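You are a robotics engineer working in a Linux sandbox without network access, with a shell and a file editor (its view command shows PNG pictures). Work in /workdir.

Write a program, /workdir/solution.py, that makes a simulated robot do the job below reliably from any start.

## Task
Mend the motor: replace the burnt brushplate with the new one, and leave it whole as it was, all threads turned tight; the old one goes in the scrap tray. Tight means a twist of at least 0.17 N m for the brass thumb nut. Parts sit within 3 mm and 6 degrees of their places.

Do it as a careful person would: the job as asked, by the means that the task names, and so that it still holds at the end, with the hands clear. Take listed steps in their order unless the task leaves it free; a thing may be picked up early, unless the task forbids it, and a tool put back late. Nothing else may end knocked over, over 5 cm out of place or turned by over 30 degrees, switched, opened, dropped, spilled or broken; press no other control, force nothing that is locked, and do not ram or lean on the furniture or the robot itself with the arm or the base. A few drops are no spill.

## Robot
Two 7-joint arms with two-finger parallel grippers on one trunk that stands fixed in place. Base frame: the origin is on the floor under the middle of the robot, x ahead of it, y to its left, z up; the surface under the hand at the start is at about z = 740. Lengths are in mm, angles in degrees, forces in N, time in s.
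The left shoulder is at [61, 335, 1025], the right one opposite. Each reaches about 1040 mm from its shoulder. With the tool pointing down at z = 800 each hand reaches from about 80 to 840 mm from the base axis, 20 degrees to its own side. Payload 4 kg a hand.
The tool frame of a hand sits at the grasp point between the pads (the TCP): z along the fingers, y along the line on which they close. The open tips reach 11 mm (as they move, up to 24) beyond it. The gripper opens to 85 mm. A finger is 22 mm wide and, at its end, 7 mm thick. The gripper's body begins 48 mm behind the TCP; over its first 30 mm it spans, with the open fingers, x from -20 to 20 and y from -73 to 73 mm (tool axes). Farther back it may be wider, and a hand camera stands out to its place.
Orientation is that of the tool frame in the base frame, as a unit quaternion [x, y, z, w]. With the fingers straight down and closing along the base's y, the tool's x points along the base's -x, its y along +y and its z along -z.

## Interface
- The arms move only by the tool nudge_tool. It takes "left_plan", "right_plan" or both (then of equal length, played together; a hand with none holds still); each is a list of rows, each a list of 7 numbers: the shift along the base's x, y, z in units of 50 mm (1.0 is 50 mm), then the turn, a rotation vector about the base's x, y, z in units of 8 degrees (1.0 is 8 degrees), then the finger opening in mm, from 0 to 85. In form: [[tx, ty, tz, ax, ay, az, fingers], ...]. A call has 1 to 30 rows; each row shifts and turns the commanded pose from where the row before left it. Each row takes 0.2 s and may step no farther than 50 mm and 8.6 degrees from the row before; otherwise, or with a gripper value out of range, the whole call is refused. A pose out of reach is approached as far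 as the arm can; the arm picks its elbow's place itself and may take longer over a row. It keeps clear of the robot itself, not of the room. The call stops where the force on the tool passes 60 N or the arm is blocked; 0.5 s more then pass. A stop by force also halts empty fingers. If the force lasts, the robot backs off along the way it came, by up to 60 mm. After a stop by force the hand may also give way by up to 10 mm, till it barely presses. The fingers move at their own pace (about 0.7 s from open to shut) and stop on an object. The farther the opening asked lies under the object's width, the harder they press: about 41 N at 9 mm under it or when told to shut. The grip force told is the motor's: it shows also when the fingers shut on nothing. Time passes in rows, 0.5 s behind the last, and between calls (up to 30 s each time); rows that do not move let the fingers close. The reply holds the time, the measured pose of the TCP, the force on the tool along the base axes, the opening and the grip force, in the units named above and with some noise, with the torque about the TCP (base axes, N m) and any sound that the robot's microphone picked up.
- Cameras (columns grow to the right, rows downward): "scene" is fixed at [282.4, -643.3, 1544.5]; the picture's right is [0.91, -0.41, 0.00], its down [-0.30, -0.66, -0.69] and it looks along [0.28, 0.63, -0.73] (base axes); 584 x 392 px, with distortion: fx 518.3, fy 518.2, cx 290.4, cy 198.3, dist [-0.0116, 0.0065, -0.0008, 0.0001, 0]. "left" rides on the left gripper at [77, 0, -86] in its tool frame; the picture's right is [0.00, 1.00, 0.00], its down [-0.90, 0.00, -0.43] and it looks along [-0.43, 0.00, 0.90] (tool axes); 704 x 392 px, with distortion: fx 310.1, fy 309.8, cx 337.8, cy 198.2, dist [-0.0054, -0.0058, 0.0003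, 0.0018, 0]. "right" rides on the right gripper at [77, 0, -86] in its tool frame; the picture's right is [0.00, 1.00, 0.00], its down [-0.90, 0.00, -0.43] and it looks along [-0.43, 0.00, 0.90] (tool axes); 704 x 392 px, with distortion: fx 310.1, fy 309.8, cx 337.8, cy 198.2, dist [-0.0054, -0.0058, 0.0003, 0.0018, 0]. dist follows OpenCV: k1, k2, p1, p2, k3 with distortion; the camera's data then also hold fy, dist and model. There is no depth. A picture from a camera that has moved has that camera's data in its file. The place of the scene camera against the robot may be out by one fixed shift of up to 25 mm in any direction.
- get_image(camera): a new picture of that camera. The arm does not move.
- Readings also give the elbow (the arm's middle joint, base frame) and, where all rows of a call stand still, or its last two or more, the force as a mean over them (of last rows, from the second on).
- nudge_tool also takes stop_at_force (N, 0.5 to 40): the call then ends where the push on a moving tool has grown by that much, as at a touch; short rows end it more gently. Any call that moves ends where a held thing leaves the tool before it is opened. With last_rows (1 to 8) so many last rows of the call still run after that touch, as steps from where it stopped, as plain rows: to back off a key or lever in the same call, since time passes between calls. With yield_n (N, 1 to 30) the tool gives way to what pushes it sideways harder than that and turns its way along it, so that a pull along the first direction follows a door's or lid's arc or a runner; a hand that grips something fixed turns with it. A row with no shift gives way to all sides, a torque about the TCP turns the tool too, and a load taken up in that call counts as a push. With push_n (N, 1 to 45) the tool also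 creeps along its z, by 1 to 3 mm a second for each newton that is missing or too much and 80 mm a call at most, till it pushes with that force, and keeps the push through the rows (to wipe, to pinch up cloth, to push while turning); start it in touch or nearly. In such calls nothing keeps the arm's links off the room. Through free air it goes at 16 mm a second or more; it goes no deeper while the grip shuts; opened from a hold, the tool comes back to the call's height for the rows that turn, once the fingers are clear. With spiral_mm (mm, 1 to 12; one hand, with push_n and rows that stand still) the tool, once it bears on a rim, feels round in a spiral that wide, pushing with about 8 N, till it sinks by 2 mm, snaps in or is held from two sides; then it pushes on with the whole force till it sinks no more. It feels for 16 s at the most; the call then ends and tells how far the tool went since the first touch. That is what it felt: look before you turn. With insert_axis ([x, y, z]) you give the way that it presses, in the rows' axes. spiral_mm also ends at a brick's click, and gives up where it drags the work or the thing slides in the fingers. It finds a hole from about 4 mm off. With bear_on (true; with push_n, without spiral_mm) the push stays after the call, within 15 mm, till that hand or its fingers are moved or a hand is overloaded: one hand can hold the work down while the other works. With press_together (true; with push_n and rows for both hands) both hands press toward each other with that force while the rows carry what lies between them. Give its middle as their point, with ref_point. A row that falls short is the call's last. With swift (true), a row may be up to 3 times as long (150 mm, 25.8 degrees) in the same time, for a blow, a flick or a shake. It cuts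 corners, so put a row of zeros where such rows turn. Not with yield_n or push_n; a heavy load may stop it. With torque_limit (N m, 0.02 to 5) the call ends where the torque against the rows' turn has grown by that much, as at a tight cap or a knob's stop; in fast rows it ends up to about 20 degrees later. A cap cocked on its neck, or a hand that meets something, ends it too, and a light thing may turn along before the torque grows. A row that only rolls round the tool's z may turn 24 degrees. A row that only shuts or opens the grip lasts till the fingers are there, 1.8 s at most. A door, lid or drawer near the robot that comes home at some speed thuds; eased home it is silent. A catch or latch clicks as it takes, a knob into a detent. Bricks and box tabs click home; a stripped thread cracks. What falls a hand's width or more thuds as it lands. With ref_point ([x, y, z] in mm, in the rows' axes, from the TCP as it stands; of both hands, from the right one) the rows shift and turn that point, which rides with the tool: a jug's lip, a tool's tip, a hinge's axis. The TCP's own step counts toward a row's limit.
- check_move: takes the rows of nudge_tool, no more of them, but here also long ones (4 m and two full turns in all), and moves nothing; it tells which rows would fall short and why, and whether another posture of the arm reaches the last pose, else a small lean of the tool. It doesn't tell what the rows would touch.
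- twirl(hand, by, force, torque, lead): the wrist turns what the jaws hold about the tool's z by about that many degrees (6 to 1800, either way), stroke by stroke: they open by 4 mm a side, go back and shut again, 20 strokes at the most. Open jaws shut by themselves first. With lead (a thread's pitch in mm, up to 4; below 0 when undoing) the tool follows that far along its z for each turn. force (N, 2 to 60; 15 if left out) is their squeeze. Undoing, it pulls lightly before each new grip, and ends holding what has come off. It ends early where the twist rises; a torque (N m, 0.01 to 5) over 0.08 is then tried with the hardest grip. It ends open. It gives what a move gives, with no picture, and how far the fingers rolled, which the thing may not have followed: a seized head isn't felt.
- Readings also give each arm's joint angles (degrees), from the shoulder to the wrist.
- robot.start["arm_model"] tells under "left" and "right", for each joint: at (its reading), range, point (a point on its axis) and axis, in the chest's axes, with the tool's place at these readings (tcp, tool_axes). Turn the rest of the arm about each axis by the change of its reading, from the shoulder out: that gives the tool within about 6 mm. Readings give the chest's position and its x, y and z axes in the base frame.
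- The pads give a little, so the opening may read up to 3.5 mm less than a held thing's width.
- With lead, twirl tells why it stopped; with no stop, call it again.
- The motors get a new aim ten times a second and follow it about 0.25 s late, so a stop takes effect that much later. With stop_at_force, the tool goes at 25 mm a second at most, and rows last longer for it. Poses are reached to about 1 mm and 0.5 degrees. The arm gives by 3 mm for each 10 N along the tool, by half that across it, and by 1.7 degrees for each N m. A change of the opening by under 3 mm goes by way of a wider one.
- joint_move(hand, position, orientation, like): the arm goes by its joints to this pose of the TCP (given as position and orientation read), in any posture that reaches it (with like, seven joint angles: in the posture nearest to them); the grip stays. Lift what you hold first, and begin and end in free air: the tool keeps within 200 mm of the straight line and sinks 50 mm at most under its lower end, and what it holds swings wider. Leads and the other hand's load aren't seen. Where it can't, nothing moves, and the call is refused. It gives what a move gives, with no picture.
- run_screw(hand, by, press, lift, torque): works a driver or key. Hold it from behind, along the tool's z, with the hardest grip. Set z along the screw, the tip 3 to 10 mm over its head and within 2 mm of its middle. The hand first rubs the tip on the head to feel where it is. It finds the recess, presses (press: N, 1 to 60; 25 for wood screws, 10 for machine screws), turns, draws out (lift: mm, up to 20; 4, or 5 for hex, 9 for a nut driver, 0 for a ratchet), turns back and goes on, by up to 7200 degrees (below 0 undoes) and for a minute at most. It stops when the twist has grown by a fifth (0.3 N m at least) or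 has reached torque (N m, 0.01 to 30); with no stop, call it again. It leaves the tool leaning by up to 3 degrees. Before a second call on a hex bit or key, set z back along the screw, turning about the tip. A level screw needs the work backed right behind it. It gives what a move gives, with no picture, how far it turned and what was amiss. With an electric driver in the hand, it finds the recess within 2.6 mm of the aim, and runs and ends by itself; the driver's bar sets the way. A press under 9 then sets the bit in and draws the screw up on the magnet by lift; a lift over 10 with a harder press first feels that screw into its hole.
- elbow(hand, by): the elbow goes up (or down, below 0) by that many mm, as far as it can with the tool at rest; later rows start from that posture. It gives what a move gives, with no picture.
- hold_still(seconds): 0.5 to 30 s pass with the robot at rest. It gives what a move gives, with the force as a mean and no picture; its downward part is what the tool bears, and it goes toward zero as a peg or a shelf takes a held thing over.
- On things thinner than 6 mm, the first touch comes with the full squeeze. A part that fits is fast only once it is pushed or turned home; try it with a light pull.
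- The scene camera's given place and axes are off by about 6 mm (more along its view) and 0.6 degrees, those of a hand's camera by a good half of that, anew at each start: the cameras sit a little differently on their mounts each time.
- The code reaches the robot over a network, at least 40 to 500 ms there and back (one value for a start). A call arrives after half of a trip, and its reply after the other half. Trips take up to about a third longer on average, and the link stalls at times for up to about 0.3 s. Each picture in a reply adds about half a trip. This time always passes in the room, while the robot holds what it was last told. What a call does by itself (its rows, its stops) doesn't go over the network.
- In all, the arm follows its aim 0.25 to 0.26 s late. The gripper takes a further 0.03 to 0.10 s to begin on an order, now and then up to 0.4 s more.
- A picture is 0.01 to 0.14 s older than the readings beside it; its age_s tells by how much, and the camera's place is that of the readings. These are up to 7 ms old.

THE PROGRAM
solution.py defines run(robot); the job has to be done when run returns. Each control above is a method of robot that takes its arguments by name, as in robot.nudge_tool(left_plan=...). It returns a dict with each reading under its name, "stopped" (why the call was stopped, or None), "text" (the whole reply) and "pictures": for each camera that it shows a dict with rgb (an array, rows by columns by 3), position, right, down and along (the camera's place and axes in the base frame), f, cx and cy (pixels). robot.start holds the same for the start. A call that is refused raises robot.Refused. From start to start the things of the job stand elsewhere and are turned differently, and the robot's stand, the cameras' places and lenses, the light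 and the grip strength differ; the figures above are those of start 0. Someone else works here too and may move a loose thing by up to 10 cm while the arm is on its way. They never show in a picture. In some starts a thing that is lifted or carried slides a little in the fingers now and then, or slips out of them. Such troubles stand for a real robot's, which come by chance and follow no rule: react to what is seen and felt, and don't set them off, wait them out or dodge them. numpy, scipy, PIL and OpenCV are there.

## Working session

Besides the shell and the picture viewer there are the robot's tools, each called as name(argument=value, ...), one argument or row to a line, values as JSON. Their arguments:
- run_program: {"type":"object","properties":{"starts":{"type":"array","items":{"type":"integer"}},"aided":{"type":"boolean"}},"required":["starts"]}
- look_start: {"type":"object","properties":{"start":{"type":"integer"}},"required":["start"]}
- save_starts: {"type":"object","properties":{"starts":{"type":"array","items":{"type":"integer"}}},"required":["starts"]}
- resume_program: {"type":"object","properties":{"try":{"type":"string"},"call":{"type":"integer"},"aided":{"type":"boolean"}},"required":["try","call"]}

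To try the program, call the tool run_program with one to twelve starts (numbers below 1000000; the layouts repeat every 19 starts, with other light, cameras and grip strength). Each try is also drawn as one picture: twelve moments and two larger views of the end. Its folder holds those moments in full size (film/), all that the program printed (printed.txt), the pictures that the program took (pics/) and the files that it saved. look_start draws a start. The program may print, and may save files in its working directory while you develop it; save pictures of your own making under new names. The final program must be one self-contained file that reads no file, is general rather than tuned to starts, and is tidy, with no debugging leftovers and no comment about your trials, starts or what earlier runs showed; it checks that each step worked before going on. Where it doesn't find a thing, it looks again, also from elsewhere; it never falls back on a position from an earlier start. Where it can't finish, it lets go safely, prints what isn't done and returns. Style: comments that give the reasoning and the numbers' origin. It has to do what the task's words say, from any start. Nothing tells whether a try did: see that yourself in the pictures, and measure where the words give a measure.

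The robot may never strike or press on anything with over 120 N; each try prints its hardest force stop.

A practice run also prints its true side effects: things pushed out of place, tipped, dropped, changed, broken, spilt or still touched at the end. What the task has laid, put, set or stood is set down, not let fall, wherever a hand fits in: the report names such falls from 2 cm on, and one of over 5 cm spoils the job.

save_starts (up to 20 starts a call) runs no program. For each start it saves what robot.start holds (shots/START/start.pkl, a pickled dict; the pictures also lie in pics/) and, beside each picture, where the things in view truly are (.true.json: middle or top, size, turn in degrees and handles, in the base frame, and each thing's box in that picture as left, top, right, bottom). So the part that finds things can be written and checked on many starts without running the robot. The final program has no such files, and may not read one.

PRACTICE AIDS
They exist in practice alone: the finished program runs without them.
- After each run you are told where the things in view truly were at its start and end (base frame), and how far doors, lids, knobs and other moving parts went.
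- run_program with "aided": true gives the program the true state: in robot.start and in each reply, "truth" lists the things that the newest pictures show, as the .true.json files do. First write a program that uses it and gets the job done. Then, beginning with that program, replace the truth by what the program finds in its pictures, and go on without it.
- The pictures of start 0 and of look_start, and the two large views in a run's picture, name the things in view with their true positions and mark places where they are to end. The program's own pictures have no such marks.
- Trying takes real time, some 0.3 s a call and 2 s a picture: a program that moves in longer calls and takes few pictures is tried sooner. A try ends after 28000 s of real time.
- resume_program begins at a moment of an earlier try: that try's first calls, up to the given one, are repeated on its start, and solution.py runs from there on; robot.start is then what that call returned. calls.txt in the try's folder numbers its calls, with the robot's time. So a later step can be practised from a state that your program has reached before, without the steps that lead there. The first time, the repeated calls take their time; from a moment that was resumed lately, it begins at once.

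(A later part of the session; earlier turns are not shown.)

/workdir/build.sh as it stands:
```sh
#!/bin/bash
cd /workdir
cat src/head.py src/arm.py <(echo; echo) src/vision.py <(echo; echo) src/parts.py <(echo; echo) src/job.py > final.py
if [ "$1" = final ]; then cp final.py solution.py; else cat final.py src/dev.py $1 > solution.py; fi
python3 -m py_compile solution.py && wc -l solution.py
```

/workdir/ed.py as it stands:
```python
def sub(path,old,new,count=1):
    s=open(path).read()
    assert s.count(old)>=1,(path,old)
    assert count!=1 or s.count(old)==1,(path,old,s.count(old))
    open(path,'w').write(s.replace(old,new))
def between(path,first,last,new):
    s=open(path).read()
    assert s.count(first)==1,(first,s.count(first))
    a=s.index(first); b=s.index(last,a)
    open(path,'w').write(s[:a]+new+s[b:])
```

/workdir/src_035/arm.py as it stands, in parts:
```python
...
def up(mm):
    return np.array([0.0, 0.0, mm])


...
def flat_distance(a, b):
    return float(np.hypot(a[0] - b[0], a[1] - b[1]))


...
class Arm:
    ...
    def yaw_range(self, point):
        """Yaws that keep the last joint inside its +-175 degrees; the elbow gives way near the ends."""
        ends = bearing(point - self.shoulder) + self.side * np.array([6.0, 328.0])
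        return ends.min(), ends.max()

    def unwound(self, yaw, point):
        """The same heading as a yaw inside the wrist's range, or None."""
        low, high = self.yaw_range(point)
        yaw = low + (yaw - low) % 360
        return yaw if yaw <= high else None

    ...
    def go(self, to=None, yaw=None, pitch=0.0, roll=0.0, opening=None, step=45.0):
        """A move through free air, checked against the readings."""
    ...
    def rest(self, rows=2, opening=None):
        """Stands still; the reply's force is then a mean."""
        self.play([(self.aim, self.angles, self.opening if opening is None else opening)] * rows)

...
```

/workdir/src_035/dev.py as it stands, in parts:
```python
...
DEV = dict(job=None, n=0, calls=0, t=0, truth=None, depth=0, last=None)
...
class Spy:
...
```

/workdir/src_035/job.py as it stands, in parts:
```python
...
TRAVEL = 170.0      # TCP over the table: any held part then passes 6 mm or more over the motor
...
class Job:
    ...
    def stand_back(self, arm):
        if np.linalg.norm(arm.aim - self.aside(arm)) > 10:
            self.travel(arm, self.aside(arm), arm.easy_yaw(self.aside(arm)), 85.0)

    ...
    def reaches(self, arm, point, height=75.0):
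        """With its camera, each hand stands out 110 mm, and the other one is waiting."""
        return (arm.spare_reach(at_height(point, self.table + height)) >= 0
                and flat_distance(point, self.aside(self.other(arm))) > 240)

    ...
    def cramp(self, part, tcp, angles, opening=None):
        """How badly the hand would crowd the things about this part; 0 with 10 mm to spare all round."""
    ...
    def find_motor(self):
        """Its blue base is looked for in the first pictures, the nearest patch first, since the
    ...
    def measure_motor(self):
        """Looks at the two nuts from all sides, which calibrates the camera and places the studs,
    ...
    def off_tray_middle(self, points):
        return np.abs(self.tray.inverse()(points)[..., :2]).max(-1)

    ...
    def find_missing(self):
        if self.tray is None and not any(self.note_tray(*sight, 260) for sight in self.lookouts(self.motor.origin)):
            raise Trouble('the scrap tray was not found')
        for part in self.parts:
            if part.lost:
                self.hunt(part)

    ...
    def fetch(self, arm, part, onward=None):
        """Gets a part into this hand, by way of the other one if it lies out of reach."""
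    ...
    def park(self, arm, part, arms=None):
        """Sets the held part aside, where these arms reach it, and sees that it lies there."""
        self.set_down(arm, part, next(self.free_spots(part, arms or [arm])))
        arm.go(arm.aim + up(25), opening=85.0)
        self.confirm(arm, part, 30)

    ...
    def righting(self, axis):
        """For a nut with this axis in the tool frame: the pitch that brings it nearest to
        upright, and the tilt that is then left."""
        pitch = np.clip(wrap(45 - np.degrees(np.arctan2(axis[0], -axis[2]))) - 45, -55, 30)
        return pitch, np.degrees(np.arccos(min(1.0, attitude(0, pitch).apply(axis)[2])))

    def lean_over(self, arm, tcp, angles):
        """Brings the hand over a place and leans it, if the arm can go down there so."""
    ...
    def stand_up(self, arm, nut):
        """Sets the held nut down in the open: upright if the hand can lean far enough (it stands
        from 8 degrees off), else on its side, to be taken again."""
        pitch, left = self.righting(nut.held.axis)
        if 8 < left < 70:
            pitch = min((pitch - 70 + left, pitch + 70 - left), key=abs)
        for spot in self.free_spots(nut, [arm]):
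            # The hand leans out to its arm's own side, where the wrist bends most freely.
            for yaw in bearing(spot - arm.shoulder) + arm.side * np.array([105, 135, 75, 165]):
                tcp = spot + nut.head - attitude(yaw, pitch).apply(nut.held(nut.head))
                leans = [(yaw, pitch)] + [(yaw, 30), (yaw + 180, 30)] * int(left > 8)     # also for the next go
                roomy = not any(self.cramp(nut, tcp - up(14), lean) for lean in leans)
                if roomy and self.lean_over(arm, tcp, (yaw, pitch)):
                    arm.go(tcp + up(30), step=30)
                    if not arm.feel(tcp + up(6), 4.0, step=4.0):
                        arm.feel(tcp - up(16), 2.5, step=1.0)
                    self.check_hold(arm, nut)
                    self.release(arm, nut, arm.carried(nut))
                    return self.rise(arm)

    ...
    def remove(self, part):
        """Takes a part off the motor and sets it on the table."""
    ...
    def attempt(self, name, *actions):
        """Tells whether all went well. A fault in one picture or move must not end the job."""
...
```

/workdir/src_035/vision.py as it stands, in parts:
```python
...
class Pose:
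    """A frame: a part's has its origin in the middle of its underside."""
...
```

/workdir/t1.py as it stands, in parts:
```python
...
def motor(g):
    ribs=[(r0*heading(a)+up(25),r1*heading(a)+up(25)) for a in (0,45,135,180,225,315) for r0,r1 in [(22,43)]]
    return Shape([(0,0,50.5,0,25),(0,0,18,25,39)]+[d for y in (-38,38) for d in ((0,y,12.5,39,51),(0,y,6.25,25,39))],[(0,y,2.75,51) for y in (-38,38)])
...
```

```bash
cd /workdir; python3 - <<'E'
from ed import *
sub('src/job.py', '''        """Sets the held nut down in the open: upright if the hand can lean far enough (it stands
        from 8 degrees off), else on its side, to be taken again."""
        pitch, left = self.righting(nut.held.axis)
        if 8 < left < 70:
''', '''        """Sets the held nut down in the open: upright if the hand can lean far enough (it stands
        from 12 degrees off), else on its side, with room and wrist range to take it again."""
        pitch, left = self.righting(nut.held.axis)
        if 12 < left < 70:
''')
sub('src/job.py', '''                leans = [(yaw, pitch)] + [(yaw, 30), (yaw + 180, 30)] * int(left > 8)     # also for the next go
                roomy = not any(self.cramp(nut, tcp - up(14), lean) for lean in leans)
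                if roomy and self.lean_over(arm, tcp, (yaw, pitch)):
''', '''                leans = [(yaw, pitch)] + [(yaw, 30), (yaw + 180, 30)] * int(left > 12)
                if any(arm.unwound(lean[0], tcp) is None or self.cramp(nut, tcp - up(14), lean) for lean in leans):
                    continue
                if self.lean_over(arm, tcp, (yaw, pitch)):
''')
E
cat > src/exp8.py <<'E'


def run(robot):
    """Practice only: lays a nut down at random and counts the goes that it takes to stand it up."""
    job = DEV['job'] = Job(Spy(robot))
    rng = np.random.default_rng(int(abs(robot.start['left_position'][1]) * 10) + 5)
    job.find_motor(); job.measure_motor(); job.find_missing()
    nut, arm = job.nuts[0], job.worker
    job.attempt('off', lambda: job.remove(nut)) or job.attempt('off', job.free_hand, job.find_missing)
    goes = []
    plain = Job.stand_up
    def stand_up(self, a, n):
        p, l = self.righting(n.held.axis)
        goes.append((a.name[0], round(n.pose.tilt), round(float(p)), round(float(l))))
        return plain(self, a, n)
    Job.stand_up = stand_up
    for k in range(11):
        goes.clear(); t = DEV['t']
        ok = any(job.attempt('get', job.free_hand, job.find_missing, lambda: job.fetch(arm, nut)) for _ in range(4))
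        print(k, ok, round(DEV['t'] - t), goes)
        if not ok: break
        if k == 10: job.park(arm, nut); break
        while True:
            spot = job.motor.origin + [rng.uniform(-190, 20), rng.uniform(-200, 200), 0]
            if flat_distance(spot, job.motor.origin) > 105 and job.off_tray_middle(spot) > 100 and flat_distance(spot, job.new.pose.origin) > 75 and job.reaches(arm, spot, TRAVEL): 
                yaw = rng.uniform(*arm.yaw_range(spot)); pitch = rng.choice([-28, 28])
                if not job.cramp(nut, spot + up(55), (yaw, pitch)) and job.lean_over(arm, spot + up(55), (yaw, pitch)): break
        def drop():
            arm.go(spot + up(rng.choice([42, 42, 70, 110])), step=20)
            arm.rest(1, opening=nut.opening)
        job.attempt('drop', drop)
        nut.pose, nut.lost, nut.fell = Pose(spot), True, True
        nut.held = arm.load = None
    job.stand_back(arm)
    print('calls', DEV['calls'], 'pictures', DEV['n'], 'time', DEV['t'])
E
./build.sh src/exp8.py
```

```text
1916 solution.py
```

run_program(
  starts=[12,0,1,2,3,5,8,9,10,14,16,107],
  aided=true,
)

```text
start 12: the program ran to its end; ended at 455 s after 259 calls; force stops 0; side effects: mend nut1 on the floor; picture: runs/036_start12/film.png
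truly, at the start (base frame, mm): new brushplate middle [541.0, 184.0, 747.0], turned -58.0 degrees; motor end cover middle [585.0, -50.0, 831.0], turned -90.0 degrees; brass thumb nut middle [585.0, -12.0, 850.0], turned -90.0 degrees; brass thumb nut middle [585.0, -88.0, 850.0], turned -90.0 degrees; scrap tray top [499.0, -209.0, 744.0], turned -98.0 degrees; scrap tray middle [499.0, -209.0, 752.0], turned -98.0 degrees; white loom lead middle [574.0, -526.0, 744.0]
truly, at the end (base frame, mm): new brushplate middle [541.0, 184.0, 747.0], turned -58.0 degrees; motor end cover middle [585.0, -50.0, 831.0], turned -90.0 degrees; brass thumb nut middle [585.0, -12.0, 850.0], turned -90.0 degrees; brass thumb nut middle [361.0, -53.0, 15.0], turned 50.0 degrees; scrap tray top [503.0, -213.0, 744.0], turned -95.0 degrees; white loom lead middle [574.0, -526.0, 744.0]
0 True 14 []
get: right arm stopped in row 1 (right hand): the held thing left the tool
get: the right nut is not seen where it should be
1 True 147 [('r', 70, 30, 26), ('r', 70, -55, 0), ('r', 70, -41, 0)]
2 True 63 [('r', 70, -41, 0)]
get: the right nut has slipped out of the fingers
get: there is no free place for the right nut
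get: there is no free place for the right nut
get: there is no free place for the right nut
3 False 63 [('r', 70, -55, 1), ('r', 70, -55, 1), ('r', 70, -55, 1)]
calls 259 pictures 30 time 455.1

start 0: the program crashed; ended at 260 s after 114 calls; force stops 0; side effects: none; picture: runs/036_start0/film.png
truly, at the start (base frame, mm): new brushplate middle [519.0, 130.0, 747.0], turned -38.0 degrees; motor end cover middle [635.0, -50.0, 831.0], turned -90.0 degrees; brass thumb nut middle [635.0, -12.0, 850.0], turned -90.0 degrees; brass thumb nut middle [635.0, -88.0, 850.0], turned -90.0 degrees; scrap tray top [656.0, -320.0, 744.0], turned -116.0 degrees
truly, at the end (base frame, mm): new brushplate middle [519.0, 130.0, 747.0], turned -38.0 degrees; motor end cover middle [635.0, -50.0, 831.0], turned -90.0 degrees; brass thumb nut middle [635.0, -12.0, 850.0], turned -90.0 degrees; brass thumb nut middle [527.0, -161.0, 753.0], turned -25.0 degrees; scrap tray top [656.0, -320.0, 744.0], turned -116.0 degrees; scrap tray middle [656.0, -320.0, 752.0], turned -116.0 degrees; white loom lead middle [624.0, -526.0, 744.0]; white loom plug middle [769.0, -460.0, 748.0], turned -90.0 degrees; red loom lead middle [670.0, -561.0, 744.0]
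0 True 18 []
1 True 72 [('r', 70, -41, 0)]
Traceback (most recent call last):
  File "solution.py", line 1908, in run
    if not job.cramp(nut, spot + up(55), (yaw, pitch)) and job.lean_over(arm, spot + up(55), (yaw, pitch)): break
                                                           ~~~~~~~~~~~~~^^^^^^^^^^^^^^^^^^^^^^^^^^^^^^^^^^
  File "solution.py", line 1840, in wrapped
    r = f(self, *a, **k)
  File "solution.py", line 1416, in lean_over
    self.travel(self.use(arm), tcp, angles[0])
    ~~~~~~~~~~~^^^^^^^^^^^^^^^^^^^^^^^^^^^^^^^
  File "solution.py", line 902, in travel
    arm.go(arm.within_reach(at_height(point, max(point[2], self.table + TRAVEL))), yaw, opening=opening)
    ~~~~~~^^^^^^^^^^^^^^^^^^^^^^^^^^^^^^^^^^^^^^^^^^^^^^^^^^^^^^^^^^^^^^^^^^^^^^^^^^^^^^^^^^^^^^^^^^^^^^
  File "solution.py", line 219, in go
    raise Trouble(f'{self.name} arm {stopped}')
<run_path>.Trouble: right arm stopped in row 7 (right hand): the held thing left the tool

start 1: the program ran to its end; ended at 1151 s after 652 calls; force stops 0; side effects: none; picture: runs/036_start1/film.png
truly, at the start (base frame, mm): new brushplate middle [534.0, 190.0, 747.0], turned -143.0 degrees; motor end cover middle [585.0, 0.0, 831.0], turned -90.0 degrees; brass thumb nut middle [585.0, 38.0, 850.0], turned -90.0 degrees; brass thumb nut middle [585.0, -38.0, 850.0], turned -90.0 degrees; scrap tray top [563.0, -226.0, 744.0], turned -90.0 degrees; scrap tray middle [563.0, -226.0, 752.0], turned -90.0 degrees; white loom lead middle [574.0, -476.0, 744.0]; white loom plug middle [719.0, -410.0, 748.0], turned -90.0 degrees; red loom lead middle [620.0, -511.0, 744.0]
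truly, at the end (base frame, mm): new brushplate middle [534.0, 190.0, 747.0], turned -143.0 degrees; motor end cover middle [585.0, 0.0, 831.0], turned -90.0 degrees; brass thumb nut middle [585.0, 38.0, 850.0], turned -90.0 degrees; brass thumb nut middle [475.0, 91.0, 753.0], turned -135.0 degrees; scrap tray top [563.0, -229.0, 744.0], turned -89.0 degrees; white loom lead middle [574.0, -476.0, 744.0]
0 True 15 []
1 True 73 [('r', 70, -40, 0)]
2 True 110 [('r', 180, -55, 105), ('r', 70, -40, 1)]
3 True 66 [('r', 70, 30, 11)]
4 True 104 [('r', 70, 30, 26), ('r', 70, -40, 0)]
5 True 68 [('r', 70, -41, 0)]
6 True 117 [('r', 70, 30, 26), ('r', 70, -40, 0)]
get: right arm stopped in row 1 (right hand): the held thing left the tool
7 True 133 [('r', 70, 30, 26), ('r', 90, -55, 20), ('r', 70, -41, 0)]
8 True 75 [('r', 70, 30, 11)]
9 True 74 [('r', 70, -55, 1)]
10 True 62 [('r', 70, -41, 1)]
calls 652 pictures 48 time 1150.6

start 2: the program crashed; ended at 192 s after 71 calls; force stops 0; side effects: none; picture: runs/036_start2/film.png
truly, at the start (base frame, mm): new brushplate middle [591.0, 251.0, 747.0], turned 69.0 degrees; motor end cover middle [635.0, 50.0, 831.0], turned -90.0 degrees; brass thumb nut middle [635.0, 88.0, 850.0], turned -90.0 degrees; brass thumb nut middle [635.0, 12.0, 850.0], turned -90.0 degrees; scrap tray top [624.0, -188.0, 744.0], turned -89.0 degrees; scrap tray middle [624.0, -188.0, 752.0], turned -89.0 degrees; white loom lead middle [623.0, -426.0, 744.0]; white loom plug middle [769.0, -360.0, 748.0], turned -90.0 degrees
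truly, at the end (base frame, mm): new brushplate middle [591.0, 251.0, 747.0], turned 69.0 degrees; motor end cover middle [635.0, 50.0, 831.0], turned -90.0 degrees; brass thumb nut middle [635.0, 88.0, 850.0], turned -90.0 degrees; brass thumb nut middle [568.0, 27.0, 751.0], turned 108.0 degrees; scrap tray top [624.0, -188.0, 744.0], turned -89.0 degrees; scrap tray middle [624.0, -188.0, 752.0], turned -89.0 degrees
0 True 16 []
Traceback (most recent call last):
  File "solution.py", line 1908, in run
    if not job.cramp(nut, spot + up(55), (yaw, pitch)) and job.lean_over(arm, spot + up(55), (yaw, pitch)): break
                                                           ~~~~~~~~~~~~~^^^^^^^^^^^^^^^^^^^^^^^^^^^^^^^^^^
  File "solution.py", line 1840, in wrapped
    r = f(self, *a, **k)
  File "solution.py", line 1416, in lean_over
    self.travel(self.use(arm), tcp, angles[0])
    ~~~~~~~~~~~^^^^^^^^^^^^^^^^^^^^^^^^^^^^^^^
  File "solution.py", line 902, in travel
    arm.go(arm.within_reach(at_height(point, max(point[2], self.table + TRAVEL))), yaw, opening=opening)
    ~~~~~~^^^^^^^^^^^^^^^^^^^^^^^^^^^^^^^^^^^^^^^^^^^^^^^^^^^^^^^^^^^^^^^^^^^^^^^^^^^^^^^^^^^^^^^^^^^^^^
  File "solution.py", line 219, in go
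    raise Trouble(f'{self.name} arm {stopped}')
<run_path>.Trouble: left arm stopped in row 30 (left hand): the held thing left the tool

start 3: the program ran to its end; ended at 1079 s after 698 calls; force stops 0; side effects: none; picture: runs/036_start3/film.png
truly, at the start (base frame, mm): new brushplate middle [430.0, 82.0, 747.0], turned -2.0 degrees; motor end cover middle [585.0, -50.0, 831.0], turned -90.0 degrees; brass thumb nut middle [585.0, -12.0, 850.0], turned -90.0 degrees; brass thumb nut middle [585.0, -88.0, 850.0], turned -90.0 degrees; scrap tray top [513.0, -309.0, 744.0], turned -74.0 degrees; scrap tray middle [513.0, -309.0, 752.0], turned -74.0 degrees; white loom lead middle [574.0, -526.0, 744.0]; white loom plug middle [719.0, -460.0, 748.0], turned -90.0 degrees; red loom lead middle [620.0, -561.0, 744.0]; blue loom lead middle [615.0, -604.0, 744.0]; red loom plug middle [718.0, -617.0, 748.0], turned -180.0 degrees; blue loom plug middle [654.0, -682.0, 748.0], turned -180.0 degrees
truly, at the end (base frame, mm): new brushplate middle [430.0, 82.0, 747.0], turned -2.0 degrees; motor end cover middle [585.0, -50.0, 831.0], turned -90.0 degrees; brass thumb nut middle [585.0, -12.0, 850.0], turned -90.0 degrees; brass thumb nut middle [465.0, -130.0, 753.0], turned -131.0 degrees; scrap tray top [513.0, -309.0, 744.0], turned -74.0 degrees; white loom lead middle [574.0, -526.0, 744.0]; scrap tray middle [513.0, -309.0, 752.0], turned -74.0 degrees
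0 True 14 []
get: the right nut is not seen where it should be
1 True 111 [('r', 180, -55, 105), ('r', 70, -41, 0)]
2 True 65 [('r', 70, -40, 0)]
3 True 61 [('r', 70, -40, 0)]
4 True 67 [('r', 90, -55, 5)]
5 True 95 [('r', 70, 30, 26), ('r', 71, -41, 0)]
6 True 88 [('r', 180, -55, 105), ('r', 70, -40, 0)]
7 True 60 [('r', 70, -41, 0)]
8 True 92 [('r', 180, -55, 105), ('r', 70, -40, 0)]
9 True 93 [('r', 180, -55, 105), ('r', 70, -41, 0)]
10 True 88 [('r', 180, -55, 105), ('r', 70, -40, 0)]
calls 698 pictures 56 time 1079.4

start 5: the program ran to its end; ended at 955 s after 603 calls; force stops 0; side effects: none; picture: runs/036_start5/film.png
truly, at the start (base frame, mm): new brushplate middle [534.0, 171.0, 747.0], turned -150.0 degrees; motor end cover middle [635.0, -50.0, 831.0], turned -90.0 degrees; brass thumb nut middle [635.0, -12.0, 850.0], turned -90.0 degrees; brass thumb nut middle [635.0, -88.0, 850.0], turned -90.0 degrees; scrap tray top [649.0, -314.0, 744.0], turned -55.0 degrees; scrap tray middle [649.0, -314.0, 752.0], turned -55.0 degrees
truly, at the end (base frame, mm): new brushplate middle [534.0, 171.0, 747.0], turned -150.0 degrees; motor end cover middle [635.0, -50.0, 831.0], turned -90.0 degrees; brass thumb nut middle [635.0, -12.0, 850.0], turned -90.0 degrees; brass thumb nut middle [496.0, -79.0, 753.0], turned -111.0 degrees; scrap tray top [649.0, -314.0, 744.0], turned -55.0 degrees
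0 True 14 []
1 True 61 [('r', 90, -55, 5)]
2 True 93 [('r', 180, -55, 105), ('r', 70, -41, 0)]
3 True 94 [('r', 180, -55, 105), ('r', 70, -40, 0)]
4 True 62 [('r', 70, -40, 0)]
5 True 53 [('r', 70, 30, 10)]
6 True 55 [('r', 70, -41, 0)]
7 True 58 [('r', 70, -40, 0)]
8 True 59 [('r', 71, -40, 0)]
9 True 62 [('r', 70, -41, 0)]
10 True 98 [('r', 180, -55, 105), ('r', 70, -41, 0)]
calls 603 pictures 47 time 955.0

start 8: the program ran to its end; ended at 591 s after 359 calls; force stops 0; side effects: none; picture: runs/036_start8/film.png
truly, at the start (base frame, mm): new brushplate middle [537.0, 55.0, 747.0], turned 58.0 degrees; motor end cover middle [685.0, -50.0, 831.0], turned -90.0 degrees; brass thumb nut middle [685.0, -12.0, 850.0], turned -90.0 degrees; brass thumb nut middle [685.0, -88.0, 850.0], turned -90.0 degrees; scrap tray top [664.0, -315.0, 744.0], turned -106.0 degrees; scrap tray middle [664.0, -315.0, 752.0], turned -106.0 degrees
truly, at the end (base frame, mm): new brushplate middle [537.0, 55.0, 747.0], turned 58.0 degrees; motor end cover middle [685.0, -50.0, 831.0], turned -90.0 degrees; brass thumb nut middle [685.0, -12.0, 850.0], turned -90.0 degrees; brass thumb nut middle [559.0, -331.0, 751.0], turned -17.0 degrees; scrap tray top [668.0, -317.0, 744.0], turned -107.0 degrees
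0 True 14 []
1 True 63 [('r', 70, -40, 0)]
2 True 57 [('r', 70, -55, 1)]
3 True 97 [('r', 180, -55, 105), ('r', 70, -40, 0)]
get: the right nut is not seen where it should be
4 True 74 [('r', 70, -41, 0)]
get: right arm stopped in row 2 (right hand): the held thing left the tool
get: the fingers met something on the way to the right nut
get: the fingers met something on the way to the right nut
get: the fingers met something on the way to the right nut
5 False 100 [('r', 70, -40, 0)]
calls 359 pictures 33 time 590.6

start 9: the program ran to its end; ended at 660 s after 375 calls; force stops 0; side effects: none; picture: runs/036_start9/film.png
truly, at the start (base frame, mm): new brushplate middle [692.0, 136.0, 747.0], turned 91.0 degrees; motor end cover middle [635.0, 0.0, 831.0], turned -90.0 degrees; brass thumb nut middle [635.0, 38.0, 850.0], turned -90.0 degrees; brass thumb nut middle [635.0, -38.0, 850.0], turned -90.0 degrees; scrap tray top [638.0, -198.0, 744.0], turned -104.0 degrees; scrap tray middle [638.0, -198.0, 752.0], turned -104.0 degrees
truly, at the end (base frame, mm): new brushplate middle [692.0, 136.0, 747.0], turned 91.0 degrees; motor end cover middle [635.0, 0.0, 831.0], turned -90.0 degrees; brass thumb nut middle [635.0, 38.0, 850.0], turned -90.0 degrees; brass thumb nut middle [550.0, -141.0, 751.0], turned 163.0 degrees; scrap tray top [627.0, -197.0, 744.0], turned -103.0 degrees
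get: the right nut has slipped out of the fingers
0 True 34 []
1 True 68 [('l', 70, -41, 0)]
2 True 71 [('l', 70, -40, 0)]
get: the right nut has slipped out of the fingers
3 True 124 [('l', 71, 30, 11), ('l', 70, 30, 11)]
4 True 63 [('l', 70, -40, 0)]
get: the fingers met something on the way to the right nut
get: the fingers met something on the way to the right nut
get: the fingers met something on the way to the right nut
get: the fingers met something on the way to the right nut
5 False 85 []
calls 375 pictures 32 time 660.0

start 10: the program crashed; ended at 306 s after 166 calls; force stops 0; side effects: none; picture: runs/036_start10/film.png
truly, at the start (base frame, mm): new brushplate middle [616.0, 258.0, 747.0], turned 59.0 degrees; motor end cover middle [535.0, 100.0, 831.0], turned -90.0 degrees; brass thumb nut middle [535.0, 138.0, 850.0], turned -90.0 degrees; brass thumb nut middle [535.0, 62.0, 850.0], turned -90.0 degrees; scrap tray top [589.0, -69.0, 744.0], turned -86.0 degrees
truly, at the end (base frame, mm): new brushplate middle [616.0, 258.0, 747.0], turned 59.0 degrees; motor end cover middle [535.0, 100.0, 831.0], turned -90.0 degrees; brass thumb nut middle [535.0, 138.0, 850.0], turned -90.0 degrees; brass thumb nut middle [426.0, 22.0, 753.0], turned -166.0 degrees; scrap tray top [589.0, -69.0, 744.0], turned -86.0 degrees; scrap tray middle [589.0, -69.0, 752.0], turned -86.0 degrees; white loom lead middle [523.0, -376.0, 744.0]; blue loom lead middle [564.0, -454.0, 744.0]; motor leaflet middle [844.0, 95.0, 873.0], turned -98.0 degrees; red loom lead middle [570.0, -412.0, 744.0]; white loom plug middle [669.0, -310.0, 748.0], turned -90.0 degrees; blue loom plug middle [604.0, -532.0, 748.0], turned 180.0 degrees
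0 True 14 []
get: left arm stopped in row 1 (left hand): the held thing left the tool
1 True 124 [('l', 70, 30, 26), ('l', 180, -55, 105), ('l', 70, -40, 0)]
Traceback (most recent call last):
  File "solution.py", line 1908, in run
    if not job.cramp(nut, spot + up(55), (yaw, pitch)) and job.lean_over(arm, spot + up(55), (yaw, pitch)): break
                                                           ~~~~~~~~~~~~~^^^^^^^^^^^^^^^^^^^^^^^^^^^^^^^^^^
  File "solution.py", line 1840, in wrapped
    r = f(self, *a, **k)
  File "solution.py", line 1416, in lean_over
    self.travel(self.use(arm), tcp, angles[0])
    ~~~~~~~~~~~^^^^^^^^^^^^^^^^^^^^^^^^^^^^^^^
  File "solution.py", line 902, in travel
    arm.go(arm.within_reach(at_height(point, max(point[2], self.table + TRAVEL))), yaw, opening=opening)
    ~~~~~~^^^^^^^^^^^^^^^^^^^^^^^^^^^^^^^^^^^^^^^^^^^^^^^^^^^^^^^^^^^^^^^^^^^^^^^^^^^^^^^^^^^^^^^^^^^^^^
  File "solution.py", line 219, in go
    raise Trouble(f'{self.name} arm {stopped}')
<run_path>.Trouble: left arm stopped in row 16 (left hand): the held thing left the tool

start 14: the program ran to its end; ended at 1071 s after 695 calls; force stops 0; side effects: none; picture: runs/036_start14/film.png
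truly, at the start (base frame, mm): new brushplate middle [441.0, 114.0, 747.0], turned 163.0 degrees; motor end cover middle [535.0, -50.0, 831.0], turned -90.0 degrees; brass thumb nut middle [535.0, -12.0, 850.0], turned -90.0 degrees; brass thumb nut middle [535.0, -88.0, 850.0], turned -90.0 degrees; scrap tray top [608.0, -300.0, 744.0], turned -86.0 degrees; scrap tray middle [608.0, -300.0, 752.0], turned -86.0 degrees; white loom plug middle [669.0, -460.0, 748.0], turned -90.0 degrees; white loom lead middle [524.0, -526.0, 744.0]; motor leaflet middle [757.0, 49.0, 873.0], turned -89.0 degrees; red loom lead middle [570.0, -561.0, 744.0]
truly, at the end (base frame, mm): new brushplate middle [441.0, 114.0, 747.0], turned 163.0 degrees; motor end cover middle [535.0, -50.0, 831.0], turned -90.0 degrees; brass thumb nut middle [535.0, -12.0, 850.0], turned -90.0 degrees; brass thumb nut middle [396.0, -20.0, 753.0], turned -142.0 degrees; scrap tray top [608.0, -300.0, 744.0], turned -86.0 degrees; white loom lead middle [524.0, -526.0, 744.0]; red loom lead middle [570.0, -561.0, 744.0]; blue loom lead middle [565.0, -604.0, 744.0]
0 True 14 []
1 True 61 [('r', 90, -55, 5)]
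2 True 89 [('r', 180, -55, 105), ('r', 70, -41, 0)]
3 True 62 [('r', 70, -41, 0)]
4 True 91 [('r', 180, -55, 105), ('r', 70, -40, 0)]
5 True 93 [('r', 180, -55, 105), ('r', 70, -55, 0)]
6 True 54 [('r', 70, -41, 0)]
7 True 59 [('r', 70, -41, 0)]
8 True 56 [('r', 70, -41, 0)]
9 True 126 [('r', 180, -55, 105), ('r', 70, -41, 0)]
get: right arm stopped in row 6 (right hand): the held thing left the tool
10 True 136 [('r', 180, -55, 105), ('r', 70, -41, 0)]
calls 695 pictures 53 time 1070.8

start 16: the program ran to its end; ended at 980 s after 582 calls; force stops 0; side effects: none; picture: runs/036_start16/film.png
truly, at the start (base frame, mm): new brushplate middle [541.0, 167.0, 747.0], turned -116.0 degrees; motor end cover middle [685.0, -50.0, 831.0], turned -90.0 degrees; brass thumb nut middle [685.0, -12.0, 850.0], turned -90.0 degrees; brass thumb nut middle [685.0, -88.0, 850.0], turned -90.0 degrees; scrap tray top [658.0, -313.0, 744.0], turned -107.0 degrees
truly, at the end (base frame, mm): new brushplate middle [541.0, 167.0, 747.0], turned -116.0 degrees; motor end cover middle [685.0, -50.0, 831.0], turned -90.0 degrees; brass thumb nut middle [685.0, -12.0, 850.0], turned -90.0 degrees; brass thumb nut middle [575.0, -140.0, 753.0], turned 50.0 degrees; scrap tray top [658.0, -313.0, 744.0], turned -107.0 degrees
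0 True 15 []
1 True 60 [('r', 70, -41, 0)]
2 True 97 [('r', 180, -55, 105), ('r', 70, -41, 1)]
3 True 64 [('r', 70, -41, 1)]
4 True 99 [('r', 180, -55, 105), ('r', 71, -41, 1)]
5 True 60 [('r', 70, -41, 0)]
6 True 57 [('r', 70, -41, 1)]
7 True 76 [('r', 70, -41, 1)]
8 True 70 [('r', 70, -41, 1)]
9 True 60 [('r', 70, 30, 11)]
10 True 64 [('r', 70, -40, 1)]
calls 582 pictures 45 time 979.6

start 107: the program ran to its end; ended at 997 s after 615 calls; force stops 0; side effects: none; picture: runs/036_start107/film.png
truly, at the start (base frame, mm): new brushplate middle [541.0, 184.0, 747.0], turned -58.0 degrees; motor end cover middle [585.0, -50.0, 831.0], turned -90.0 degrees; brass thumb nut middle [585.0, -12.0, 850.0], turned -90.0 degrees; brass thumb nut middle [585.0, -88.0, 850.0], turned -90.0 degrees; scrap tray top [499.0, -209.0, 744.0], turned -98.0 degrees; scrap tray middle [499.0, -209.0, 752.0], turned -98.0 degrees; white loom lead middle [574.0, -526.0, 744.0]; white loom plug middle [719.0, -460.0, 748.0], turned -90.0 degrees; red loom lead middle [620.0, -561.0, 744.0]
truly, at the end (base frame, mm): new brushplate middle [541.0, 184.0, 747.0], turned -58.0 degrees; motor end cover middle [585.0, -50.0, 831.0], turned -90.0 degrees; brass thumb nut middle [585.0, -12.0, 850.0], turned -90.0 degrees; brass thumb nut middle [444.0, -20.0, 753.0], turned 102.0 degrees; scrap tray top [499.0, -209.0, 744.0], turned -98.0 degrees; white loom lead middle [574.0, -526.0, 744.0]
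0 True 14 []
get: the right nut is not seen where it should be
1 True 70 [('r', 70, 30, 11)]
2 True 101 [('r', 90, -55, 20), ('r', 70, -40, 1)]
3 True 96 [('r', 180, -55, 105), ('r', 70, -40, 0)]
4 True 65 [('r', 90, -55, 5)]
5 True 54 [('r', 70, 30, 11)]
6 True 66 [('r', 70, -55, 1)]
7 True 71 [('r', 70, -41, 0)]
8 True 63 [('r', 70, -41, 0)]
9 True 69 [('r', 70, -40, 0)]
10 True 96 [('r', 180, -55, 105), ('r', 70, -41, 1)]
calls 615 pictures 50 time 996.6
```

```bash
cd /workdir; cat lg.sh lg2.sh; grep -n "TROUBLE" runs/036_start12/log.txt; n=$(grep -n "slipped out" runs/036_start12/log.txt | head -1 | cut -d: -f1); sed -n "$((n-42)),$((n+50))p" runs/036_start12/log.txt | cut -c1-250
```

```text
#!/bin/bash
# lg.sh RUN FROM TO : compact log between call numbers
awk -v a=$2 -v b=$3 '{n=$0; sub(/^\[ */,"",n); n=n+0; if (n>=a && n<=b) print}' runs/$1/log.txt | sed -E 's/stopped in row/STOP/; s/\((right|left) hand\): the force on the tool changed by as much as was asked//; s/ J7 \[[^]]*\]//; s/\{.stop_at_force.: ([0-9.]+)\}/f\1/; s/ +/ /g' | { if [ "$4" = T ]; then cat; else sed -E 's/ T \[[^]]*\]//'; fi; } | cut -c1-${5:-230}
#!/bin/bash
# lg2.sh RUN PATTERN N : the N lines before the first match
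grep -m${4:-1} -B$3 "$2" runs/$1/log.txt | sed -E 's/stopped in row/STOP/; s/\((right|left) hand\): the force on the tool changed by as much as was asked//; s/\{.stop_at_force.: ([0-9.]+)\}/f\1/; s/ T \[[^]]*\]//; s/ +/ /g' | cut -c1-260
169:[120  231.2]     TROUBLE right arm stopped in row 1 (right hand): the held thing left the tool
222:[158  287.6]    TROUBLE the right nut is not seen where it should be
345:[242  418.9]     TROUBLE the right nut has slipped out of the fingers
355:[248  432.3]    TROUBLE there is no free place for the right nut
364:[253  442.0]    TROUBLE there is no free place for the right nut
373:[258  451.7]    TROUBLE there is no free place for the right nut
[213  373.7]    nudge r 2  [475.6  40.1 793.9] d [ 0.  -0.3 -0.4] [-3.   0.1  0.1] F [-0.2, -0.5, -0.4] T [-0.03, 0.01, -0.04] gap 38.1 0.2 J7 [ 80.  35.  57. 110.]
[214  375.3]    nudge r 5 {'stop_at_force': 6.0} [476.1  40.8 776.3] d [0.5 0.4 0.2] [-3.   0.1  0. ] F [0.3, 0.8, -0.2] T [0.0, -0.01, 0.0] gap 37.2 0.1 J7 [ 81.  36.  55. 109.]
[215  376.7]    nudge r 1  [476.1  40.7 776.3] d [0.3 0.1 0.1] [-3.   0.1  0. ] F [-0.2, 0.0, -1.1] T [0.03, 0.0, -0.02] gap 24.1 36.8 J7 [ 81.  36.  55. 109.]
[216  377.7]    nudge r 2  [476.1  40.7 776.3] d [0.3 0.1 0.1] [-3.   0.1  0. ] F [0.7, 0.1, 1.6] T [0.01, 0.01, 0.01] gap 24.1 36.8 J7 [ 81.  36.  55. 109.]
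[216  377.7]   > lift right nut
[217  379.1]    nudge r 4 {'stop_at_force': 20.0} [475.9  39.9 791.2] d [ 0.1 -0.7  1. ] [-3.   0.1  0. ] F [0.1, 0.1, -0.5] T [-0.01, 0.03, 0.0] gap 24.1 37.4 J7 [ 80.  36.  56. 110.]
[218  380.7]    nudge r 5  [476.8  39.9 909.4] d [ 0.9 -0.4 -0.7] [-3.   0.1  0. ] F [0.3, -0.1, -0.1] T [0.0, 0.0, -0.01] gap 24.1 36.7 J7 [ 73.  30.  71. 114.]
[218  380.7]  > lean_over
[219  384.9]   nudge r 18  [398.1 -54.  910.8] d [-0.  -1.   0.7] [-140.2    0.     0.1] F [-0.5, -0.8, -0.3] T [0.01, -0.01, 0.02] gap 24.1 36.6 J7 [100.   5.  54.  -4.]
[221  386.6]   nudge r 5  [398.3 -53.2 862.7] d [ 0.2 -0.2 -0.4] [-140.3   28.1    0.3] F [-0.3, 0.5, -0.8] T [-0.03, 0.01, 0.0] gap 24.1 36.6 J7 [73.  5. 86. -3.]
[221  386.6]  < lean_over ('right', (array([398.1, -53. , 795.1]), (-140.41384149061335, np.int64(28))), True)
[222  387.6]  nudge r 2  [398.  -52.  849.9] d [-0.1  1.  -0.2] [-140.3   27.9    0.3] F [0.8, 0.7, -0.2] T [-0.02, 0.03, 0.02] gap 24.1 36.2 J7 [74.  5. 84. -4.]
[223  388.6]  nudge r 1  [398. -52. 850.] d [-0.1  1.  -0.1] [-140.3   27.9    0.3] F [0.5, -0.2, -0.2] T [0.0, 0.03, 0.03] gap 38.3 0.2 J7 [74.  5. 84. -4.]
[223  388.6]  > free_hand
[224  389.7]   nudge r 3  [397.9 -52.1 849.9] d [-0.2  0.9 -0.2] [-140.3   27.9    0.3] F [-0.3, 0.8, 0.4] T [0.03, -0.01, -0.02] gap 38.3 0.0 J7 [74.  5. 84. -4.]
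[225  391.3]   nudge r 5  [397.7 -52.8 910.6] d [-0.4  0.2  0.5] [-140.3   -0.1    0.1] F [-0.9, -0.4, 0.1] T [-0.02, 0.03, 0.03] gap 38.3 0.1 J7 [100.   5.  54.  -4.]
[225  391.3]  > find_missing
[225  391.3]   > hunt right nut
[226  395.5]    nudge r 18  [373.3 -53.5 974.9] d [ 0.2 -0.5 -0.2] [ 0.  -0.1  0.1] F [0.1, -0.1, -0.4] T [-0.03, -0.01, 0.0] gap 85.5 0.0 J7 [ 96.  20.  67. 120.]
[227  395.5]    picture lookouts
[227  395.5]   < hunt right nut: err [-0.   0.3  0. ] yaw 0.0 tilt 70.5 | true [409.0, -88.0, 751.0] 47.0 71
[227  395.5]  > take right nut
[228  397.3]   nudge r 4  [398.  -82.5 908.3] d [ 0.2  0.2 -1.8] [-24.1  -0.2  -0.2] F [-0.1, 0.0, -0.2] T [0.0, -0.02, -0.02] gap 85.5 0.1 J7 [103.  21.  56. 100.]
[229  398.7]   nudge r 4  [395.8 -82.6 822.9] d [-2.   0.1  0.2] [-24.   -0.2  -0. ] F [0.4, -0.1, 0.2] T [-0.01, -0.03, -0.02] gap 85.5 0.0 J7 [109.  27.  42.  95.]
[229  398.7]   > confirm right nut
[230  398.7]    picture confirm
[230  398.7]   < confirm right nut: err [ 0.1 -0.1  0. ] yaw 0.0 tilt 70.5 | true [409.0, -88.0, 751.0] 47.0 71
[230  398.7]   > take_aslant right nut
[230  398.7]    > lean_over
[231  400.4]     nudge r 4  [396.1 -84.6 908.6] d [-1.5 -1.9 -1.5] [-24.   -0.2  -0. ] F [-0.2, 0.4, -0.2] T [0.01, 0.03, -0.03] gap 85.5 0.1 J7 [103.  20.  55. 101.]
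[232  405.6]     nudge r 23  [418.1 -91.7 909.3] d [-0.9  1.1 -0.8] [154.9  -0.2  -0.2] F [0.4, 0.0, 0.3] T [0.03, 0.0, 0.02] gap 85.5 0.0 J7 [102.  -4.  53. -54.]
[234  406.9]     nudge r 3  [418.8 -92.  861.5] d [-0.2  0.8 -1.6] [154.9  14.9   0.1] F [0.1, 0.0, -0.2] T [-0.02, 0.01, 0.01] gap 85.5 0.2 J7 [ 96. -15.  59. -40.]
[234  406.9]    < lean_over ('right', (array([419. , -92.8, 768. ]), (np.float64(-205.1077661164278), 15)), True)
[235  408.4]    nudge r 2  [422.6 -94.  861.8] d [-0.7  0.8 -1.2] [154.9  14.9   0.1] F [-0.2, -0.1, 0.3] T [0.0, -0.02, -0.04] gap 37.8 0.1 J7 [ 96. -15.  60. -40.]
[236  412.2]    nudge r 16 {'stop_at_force': 6.0} [423.8 -94.5 785.3] d [ 0.5  0.3 -0.3] [154.9  14.9   0.1] F [0.0, 0.6, -1.1] T [0.02, -0.03, 0.0] gap 37.8 0.1 J7 [ 99. -17.  49. -37.]
[237  413.2]    nudge r 2  [423.9 -94.5 785.5] d [ 0.6  0.3 -0.1] [154.9  14.9   0.1] F [0.9, 0.6, 1.1] T [0.03, -0.06, -0.01] gap 37.8 0.0 J7 [ 99. -17.  49. -37.]
[238  414.2]    nudge r 2  [423.9 -94.5 785.5] d [ 0.6  0.2 -0.1] [154.9  14.9   0.1] F [0.9, -0.1, 0.5] T [0.0, 0.01, -0.01] gap 37.8 0.1 J7 [ 99. -17.  49. -37.]
[239  415.8]    nudge r 5 {'stop_at_force': 6.0} [417.7 -91.5 767.5] d [-1.3  1.3 -0.5] [154.9  14.9   0.1] F [-1.0, -0.2, -0.3] T [-0.01, -0.02, 0.0] gap 37.8 0.0 J7 [100. -18.  46. -37.]
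[240  417.0]    nudge r 1  [417.8 -91.5 767.7] d [-0.6  0.7 -0.1] [154.9  14.9   0.1] F [-0.9, 0.1, -0.2] T [-0.02, 0.0, 0.01] gap 23.8 36.9 J7 [100. -18.  46. -37.]
[241  418.0]    nudge r 2  [417.8 -91.5 767.7] d [-0.6  0.7 -0.1] [154.9  14.9   0.1] F [0.3, 0.3, 0.3] T [-0.03, 0.0, -0.04] gap 23.8 36.8 J7 [100. -18.  46. -37.]
[241  418.0]    > lift right nut
[242  418.9]     nudge r 2 {'stop_at_force': 20.0} [418.3 -91.7 775.2] d [-0.1  0.5  0. ] [154.9  14.9   0.1] F [0.2, 0.4, -0.8] T [0.01, 0.0, -0.01] gap 23.8 0.6 J7 [100. -17.  47. -37.]
[242  418.9]     TROUBLE the right nut has slipped out of the fingers
[242  418.9]  > free_hand
[243  420.1]   nudge r 3  [418.5 -91.7 775.3] d [0.1 0.3 0.1] [154.9  14.9   0.1] F [0.9, 0.3, 0.0] T [0.0, -0.01, 0.01] gap 23.8 37.1 J7 [100. -17.  47. -37.]
[243  420.1]   > lift right nut
[244  421.9]    nudge r 6  [417.8 -93.  911. ] d [-0.6 -1.   0.9] [155.   -0.1   0.1] F [-1.0, -0.5, -0.4] T [0.03, 0.01, -0.01] gap 23.8 36.6 J7 [102.  -5.  54. -53.]
[244  421.9]   > stand_up right nut
[245  428.6]    nudge r 26  [ 435.9  150.6 1000.9] d [1.  0.3 0.8] [ 0.  -0.2  0.1] F [-0.5, 0.3, -0.9] T [0.03, 0.03, 0.0] gap 23.8 36.2 J7 [ 47.  26.  90. 116.]
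[246  428.6]    picture free_spots
[247  432.3]    nudge r 10  [ 435.1 -249.8  999.1] d [ 0.2 -0.1 -1. ] [-0.1 -0.2  0.1] F [0.6, -0.2, 0.1] T [0.01, -0.01, 0.0] gap 23.8 36.9 J7 [ 99.  13.  68. 154.]
[248  432.3]    picture free_spots
[248  432.3]    TROUBLE there is no free place for the right nut
[248  432.3]  > free_hand
[249  434.6]   nudge r 3  [ 435.3 -249.5  999.2] d [ 0.4  0.2 -0.8] [-0.1 -0.2  0.2] F [-0.8, 0.4, -0.3] T [0.01, 0.04, 0.03] gap 23.8 37.1 J7 [ 99.  13.  68. 154.]
[249  434.6]   > lift right nut
[249  434.6]   > stand_up right nut
[250  438.2]    nudge r 10  [436.7 151.8 999.7] d [ 1.8  1.5 -0.4] [-0.1 -0.2  0.2] F [0.5, 0.6, -0.6] T [0.01, -0.03, 0.02] gap 23.8 37.4 J7 [ 46.  27.  90. 115.]
[251  438.2]    picture free_spots
[252  442.0]    nudge r 10  [ 435.9 -250.4 1003.1] d [ 1.  -0.7  3. ] [-0.1 -0.2  0.1] F [0.4, 0.2, -0.5] T [-0.01, 0.0, 0.0] gap 23.8 36.8 J7 [ 99.  12.  69. 155.]
[253  442.0]    picture free_spots
[253  442.0]    TROUBLE there is no free place for the right nut
[253  442.0]  > free_hand
[254  444.3]   nudge r 3  [ 436.  -250.  1003.1] d [ 1.  -0.2  2.8] [-0.1 -0.2  0.1] F [-0.7, -0.1, -0.8] T [0.0, 0.01, 0.01] gap 23.8 36.6 J7 [ 99.  12.  68. 155.]
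[254  444.3]   > lift right nut
[254  444.3]   > stand_up right nut
[255  448.0]    nudge r 10  [433.8 148.1 999.8] d [-1.1 -2.2 -0.3] [-0.1 -0.1  0.2] F [0.1, 0.3, -0.3] T [0.02, 0.03, -0.01] gap 23.8 36.8 J7 [ 48.  26.  90. 115.]
[256  448.0]    picture free_spots
[257  451.7]    nudge r 10  [ 434.5 -249.1 1000.9] d [-0.4  0.6  0.8] [-0.1 -0.2  0.1] F [0.5, 1.2, -0.2] T [-0.02, 0.03, 0.01] gap 23.8 36.7 J7 [ 99.  13.  68. 154.]
[258  451.7]    picture free_spots
[258  451.7]    TROUBLE there is no free place for the right nut
[259  455.1]  nudge r 8  [ 301.4 -500.8 1070.7] d [ 1.4 -0.8  0.6] [-40.6  -0.    0. ] F [-0.4, -0.6, -0.3] T [-0.02, -0.05, 0.0] gap 85.1 0.1 J7 [103.  -0.  78. 176.] heard: thud, thud, thud
```

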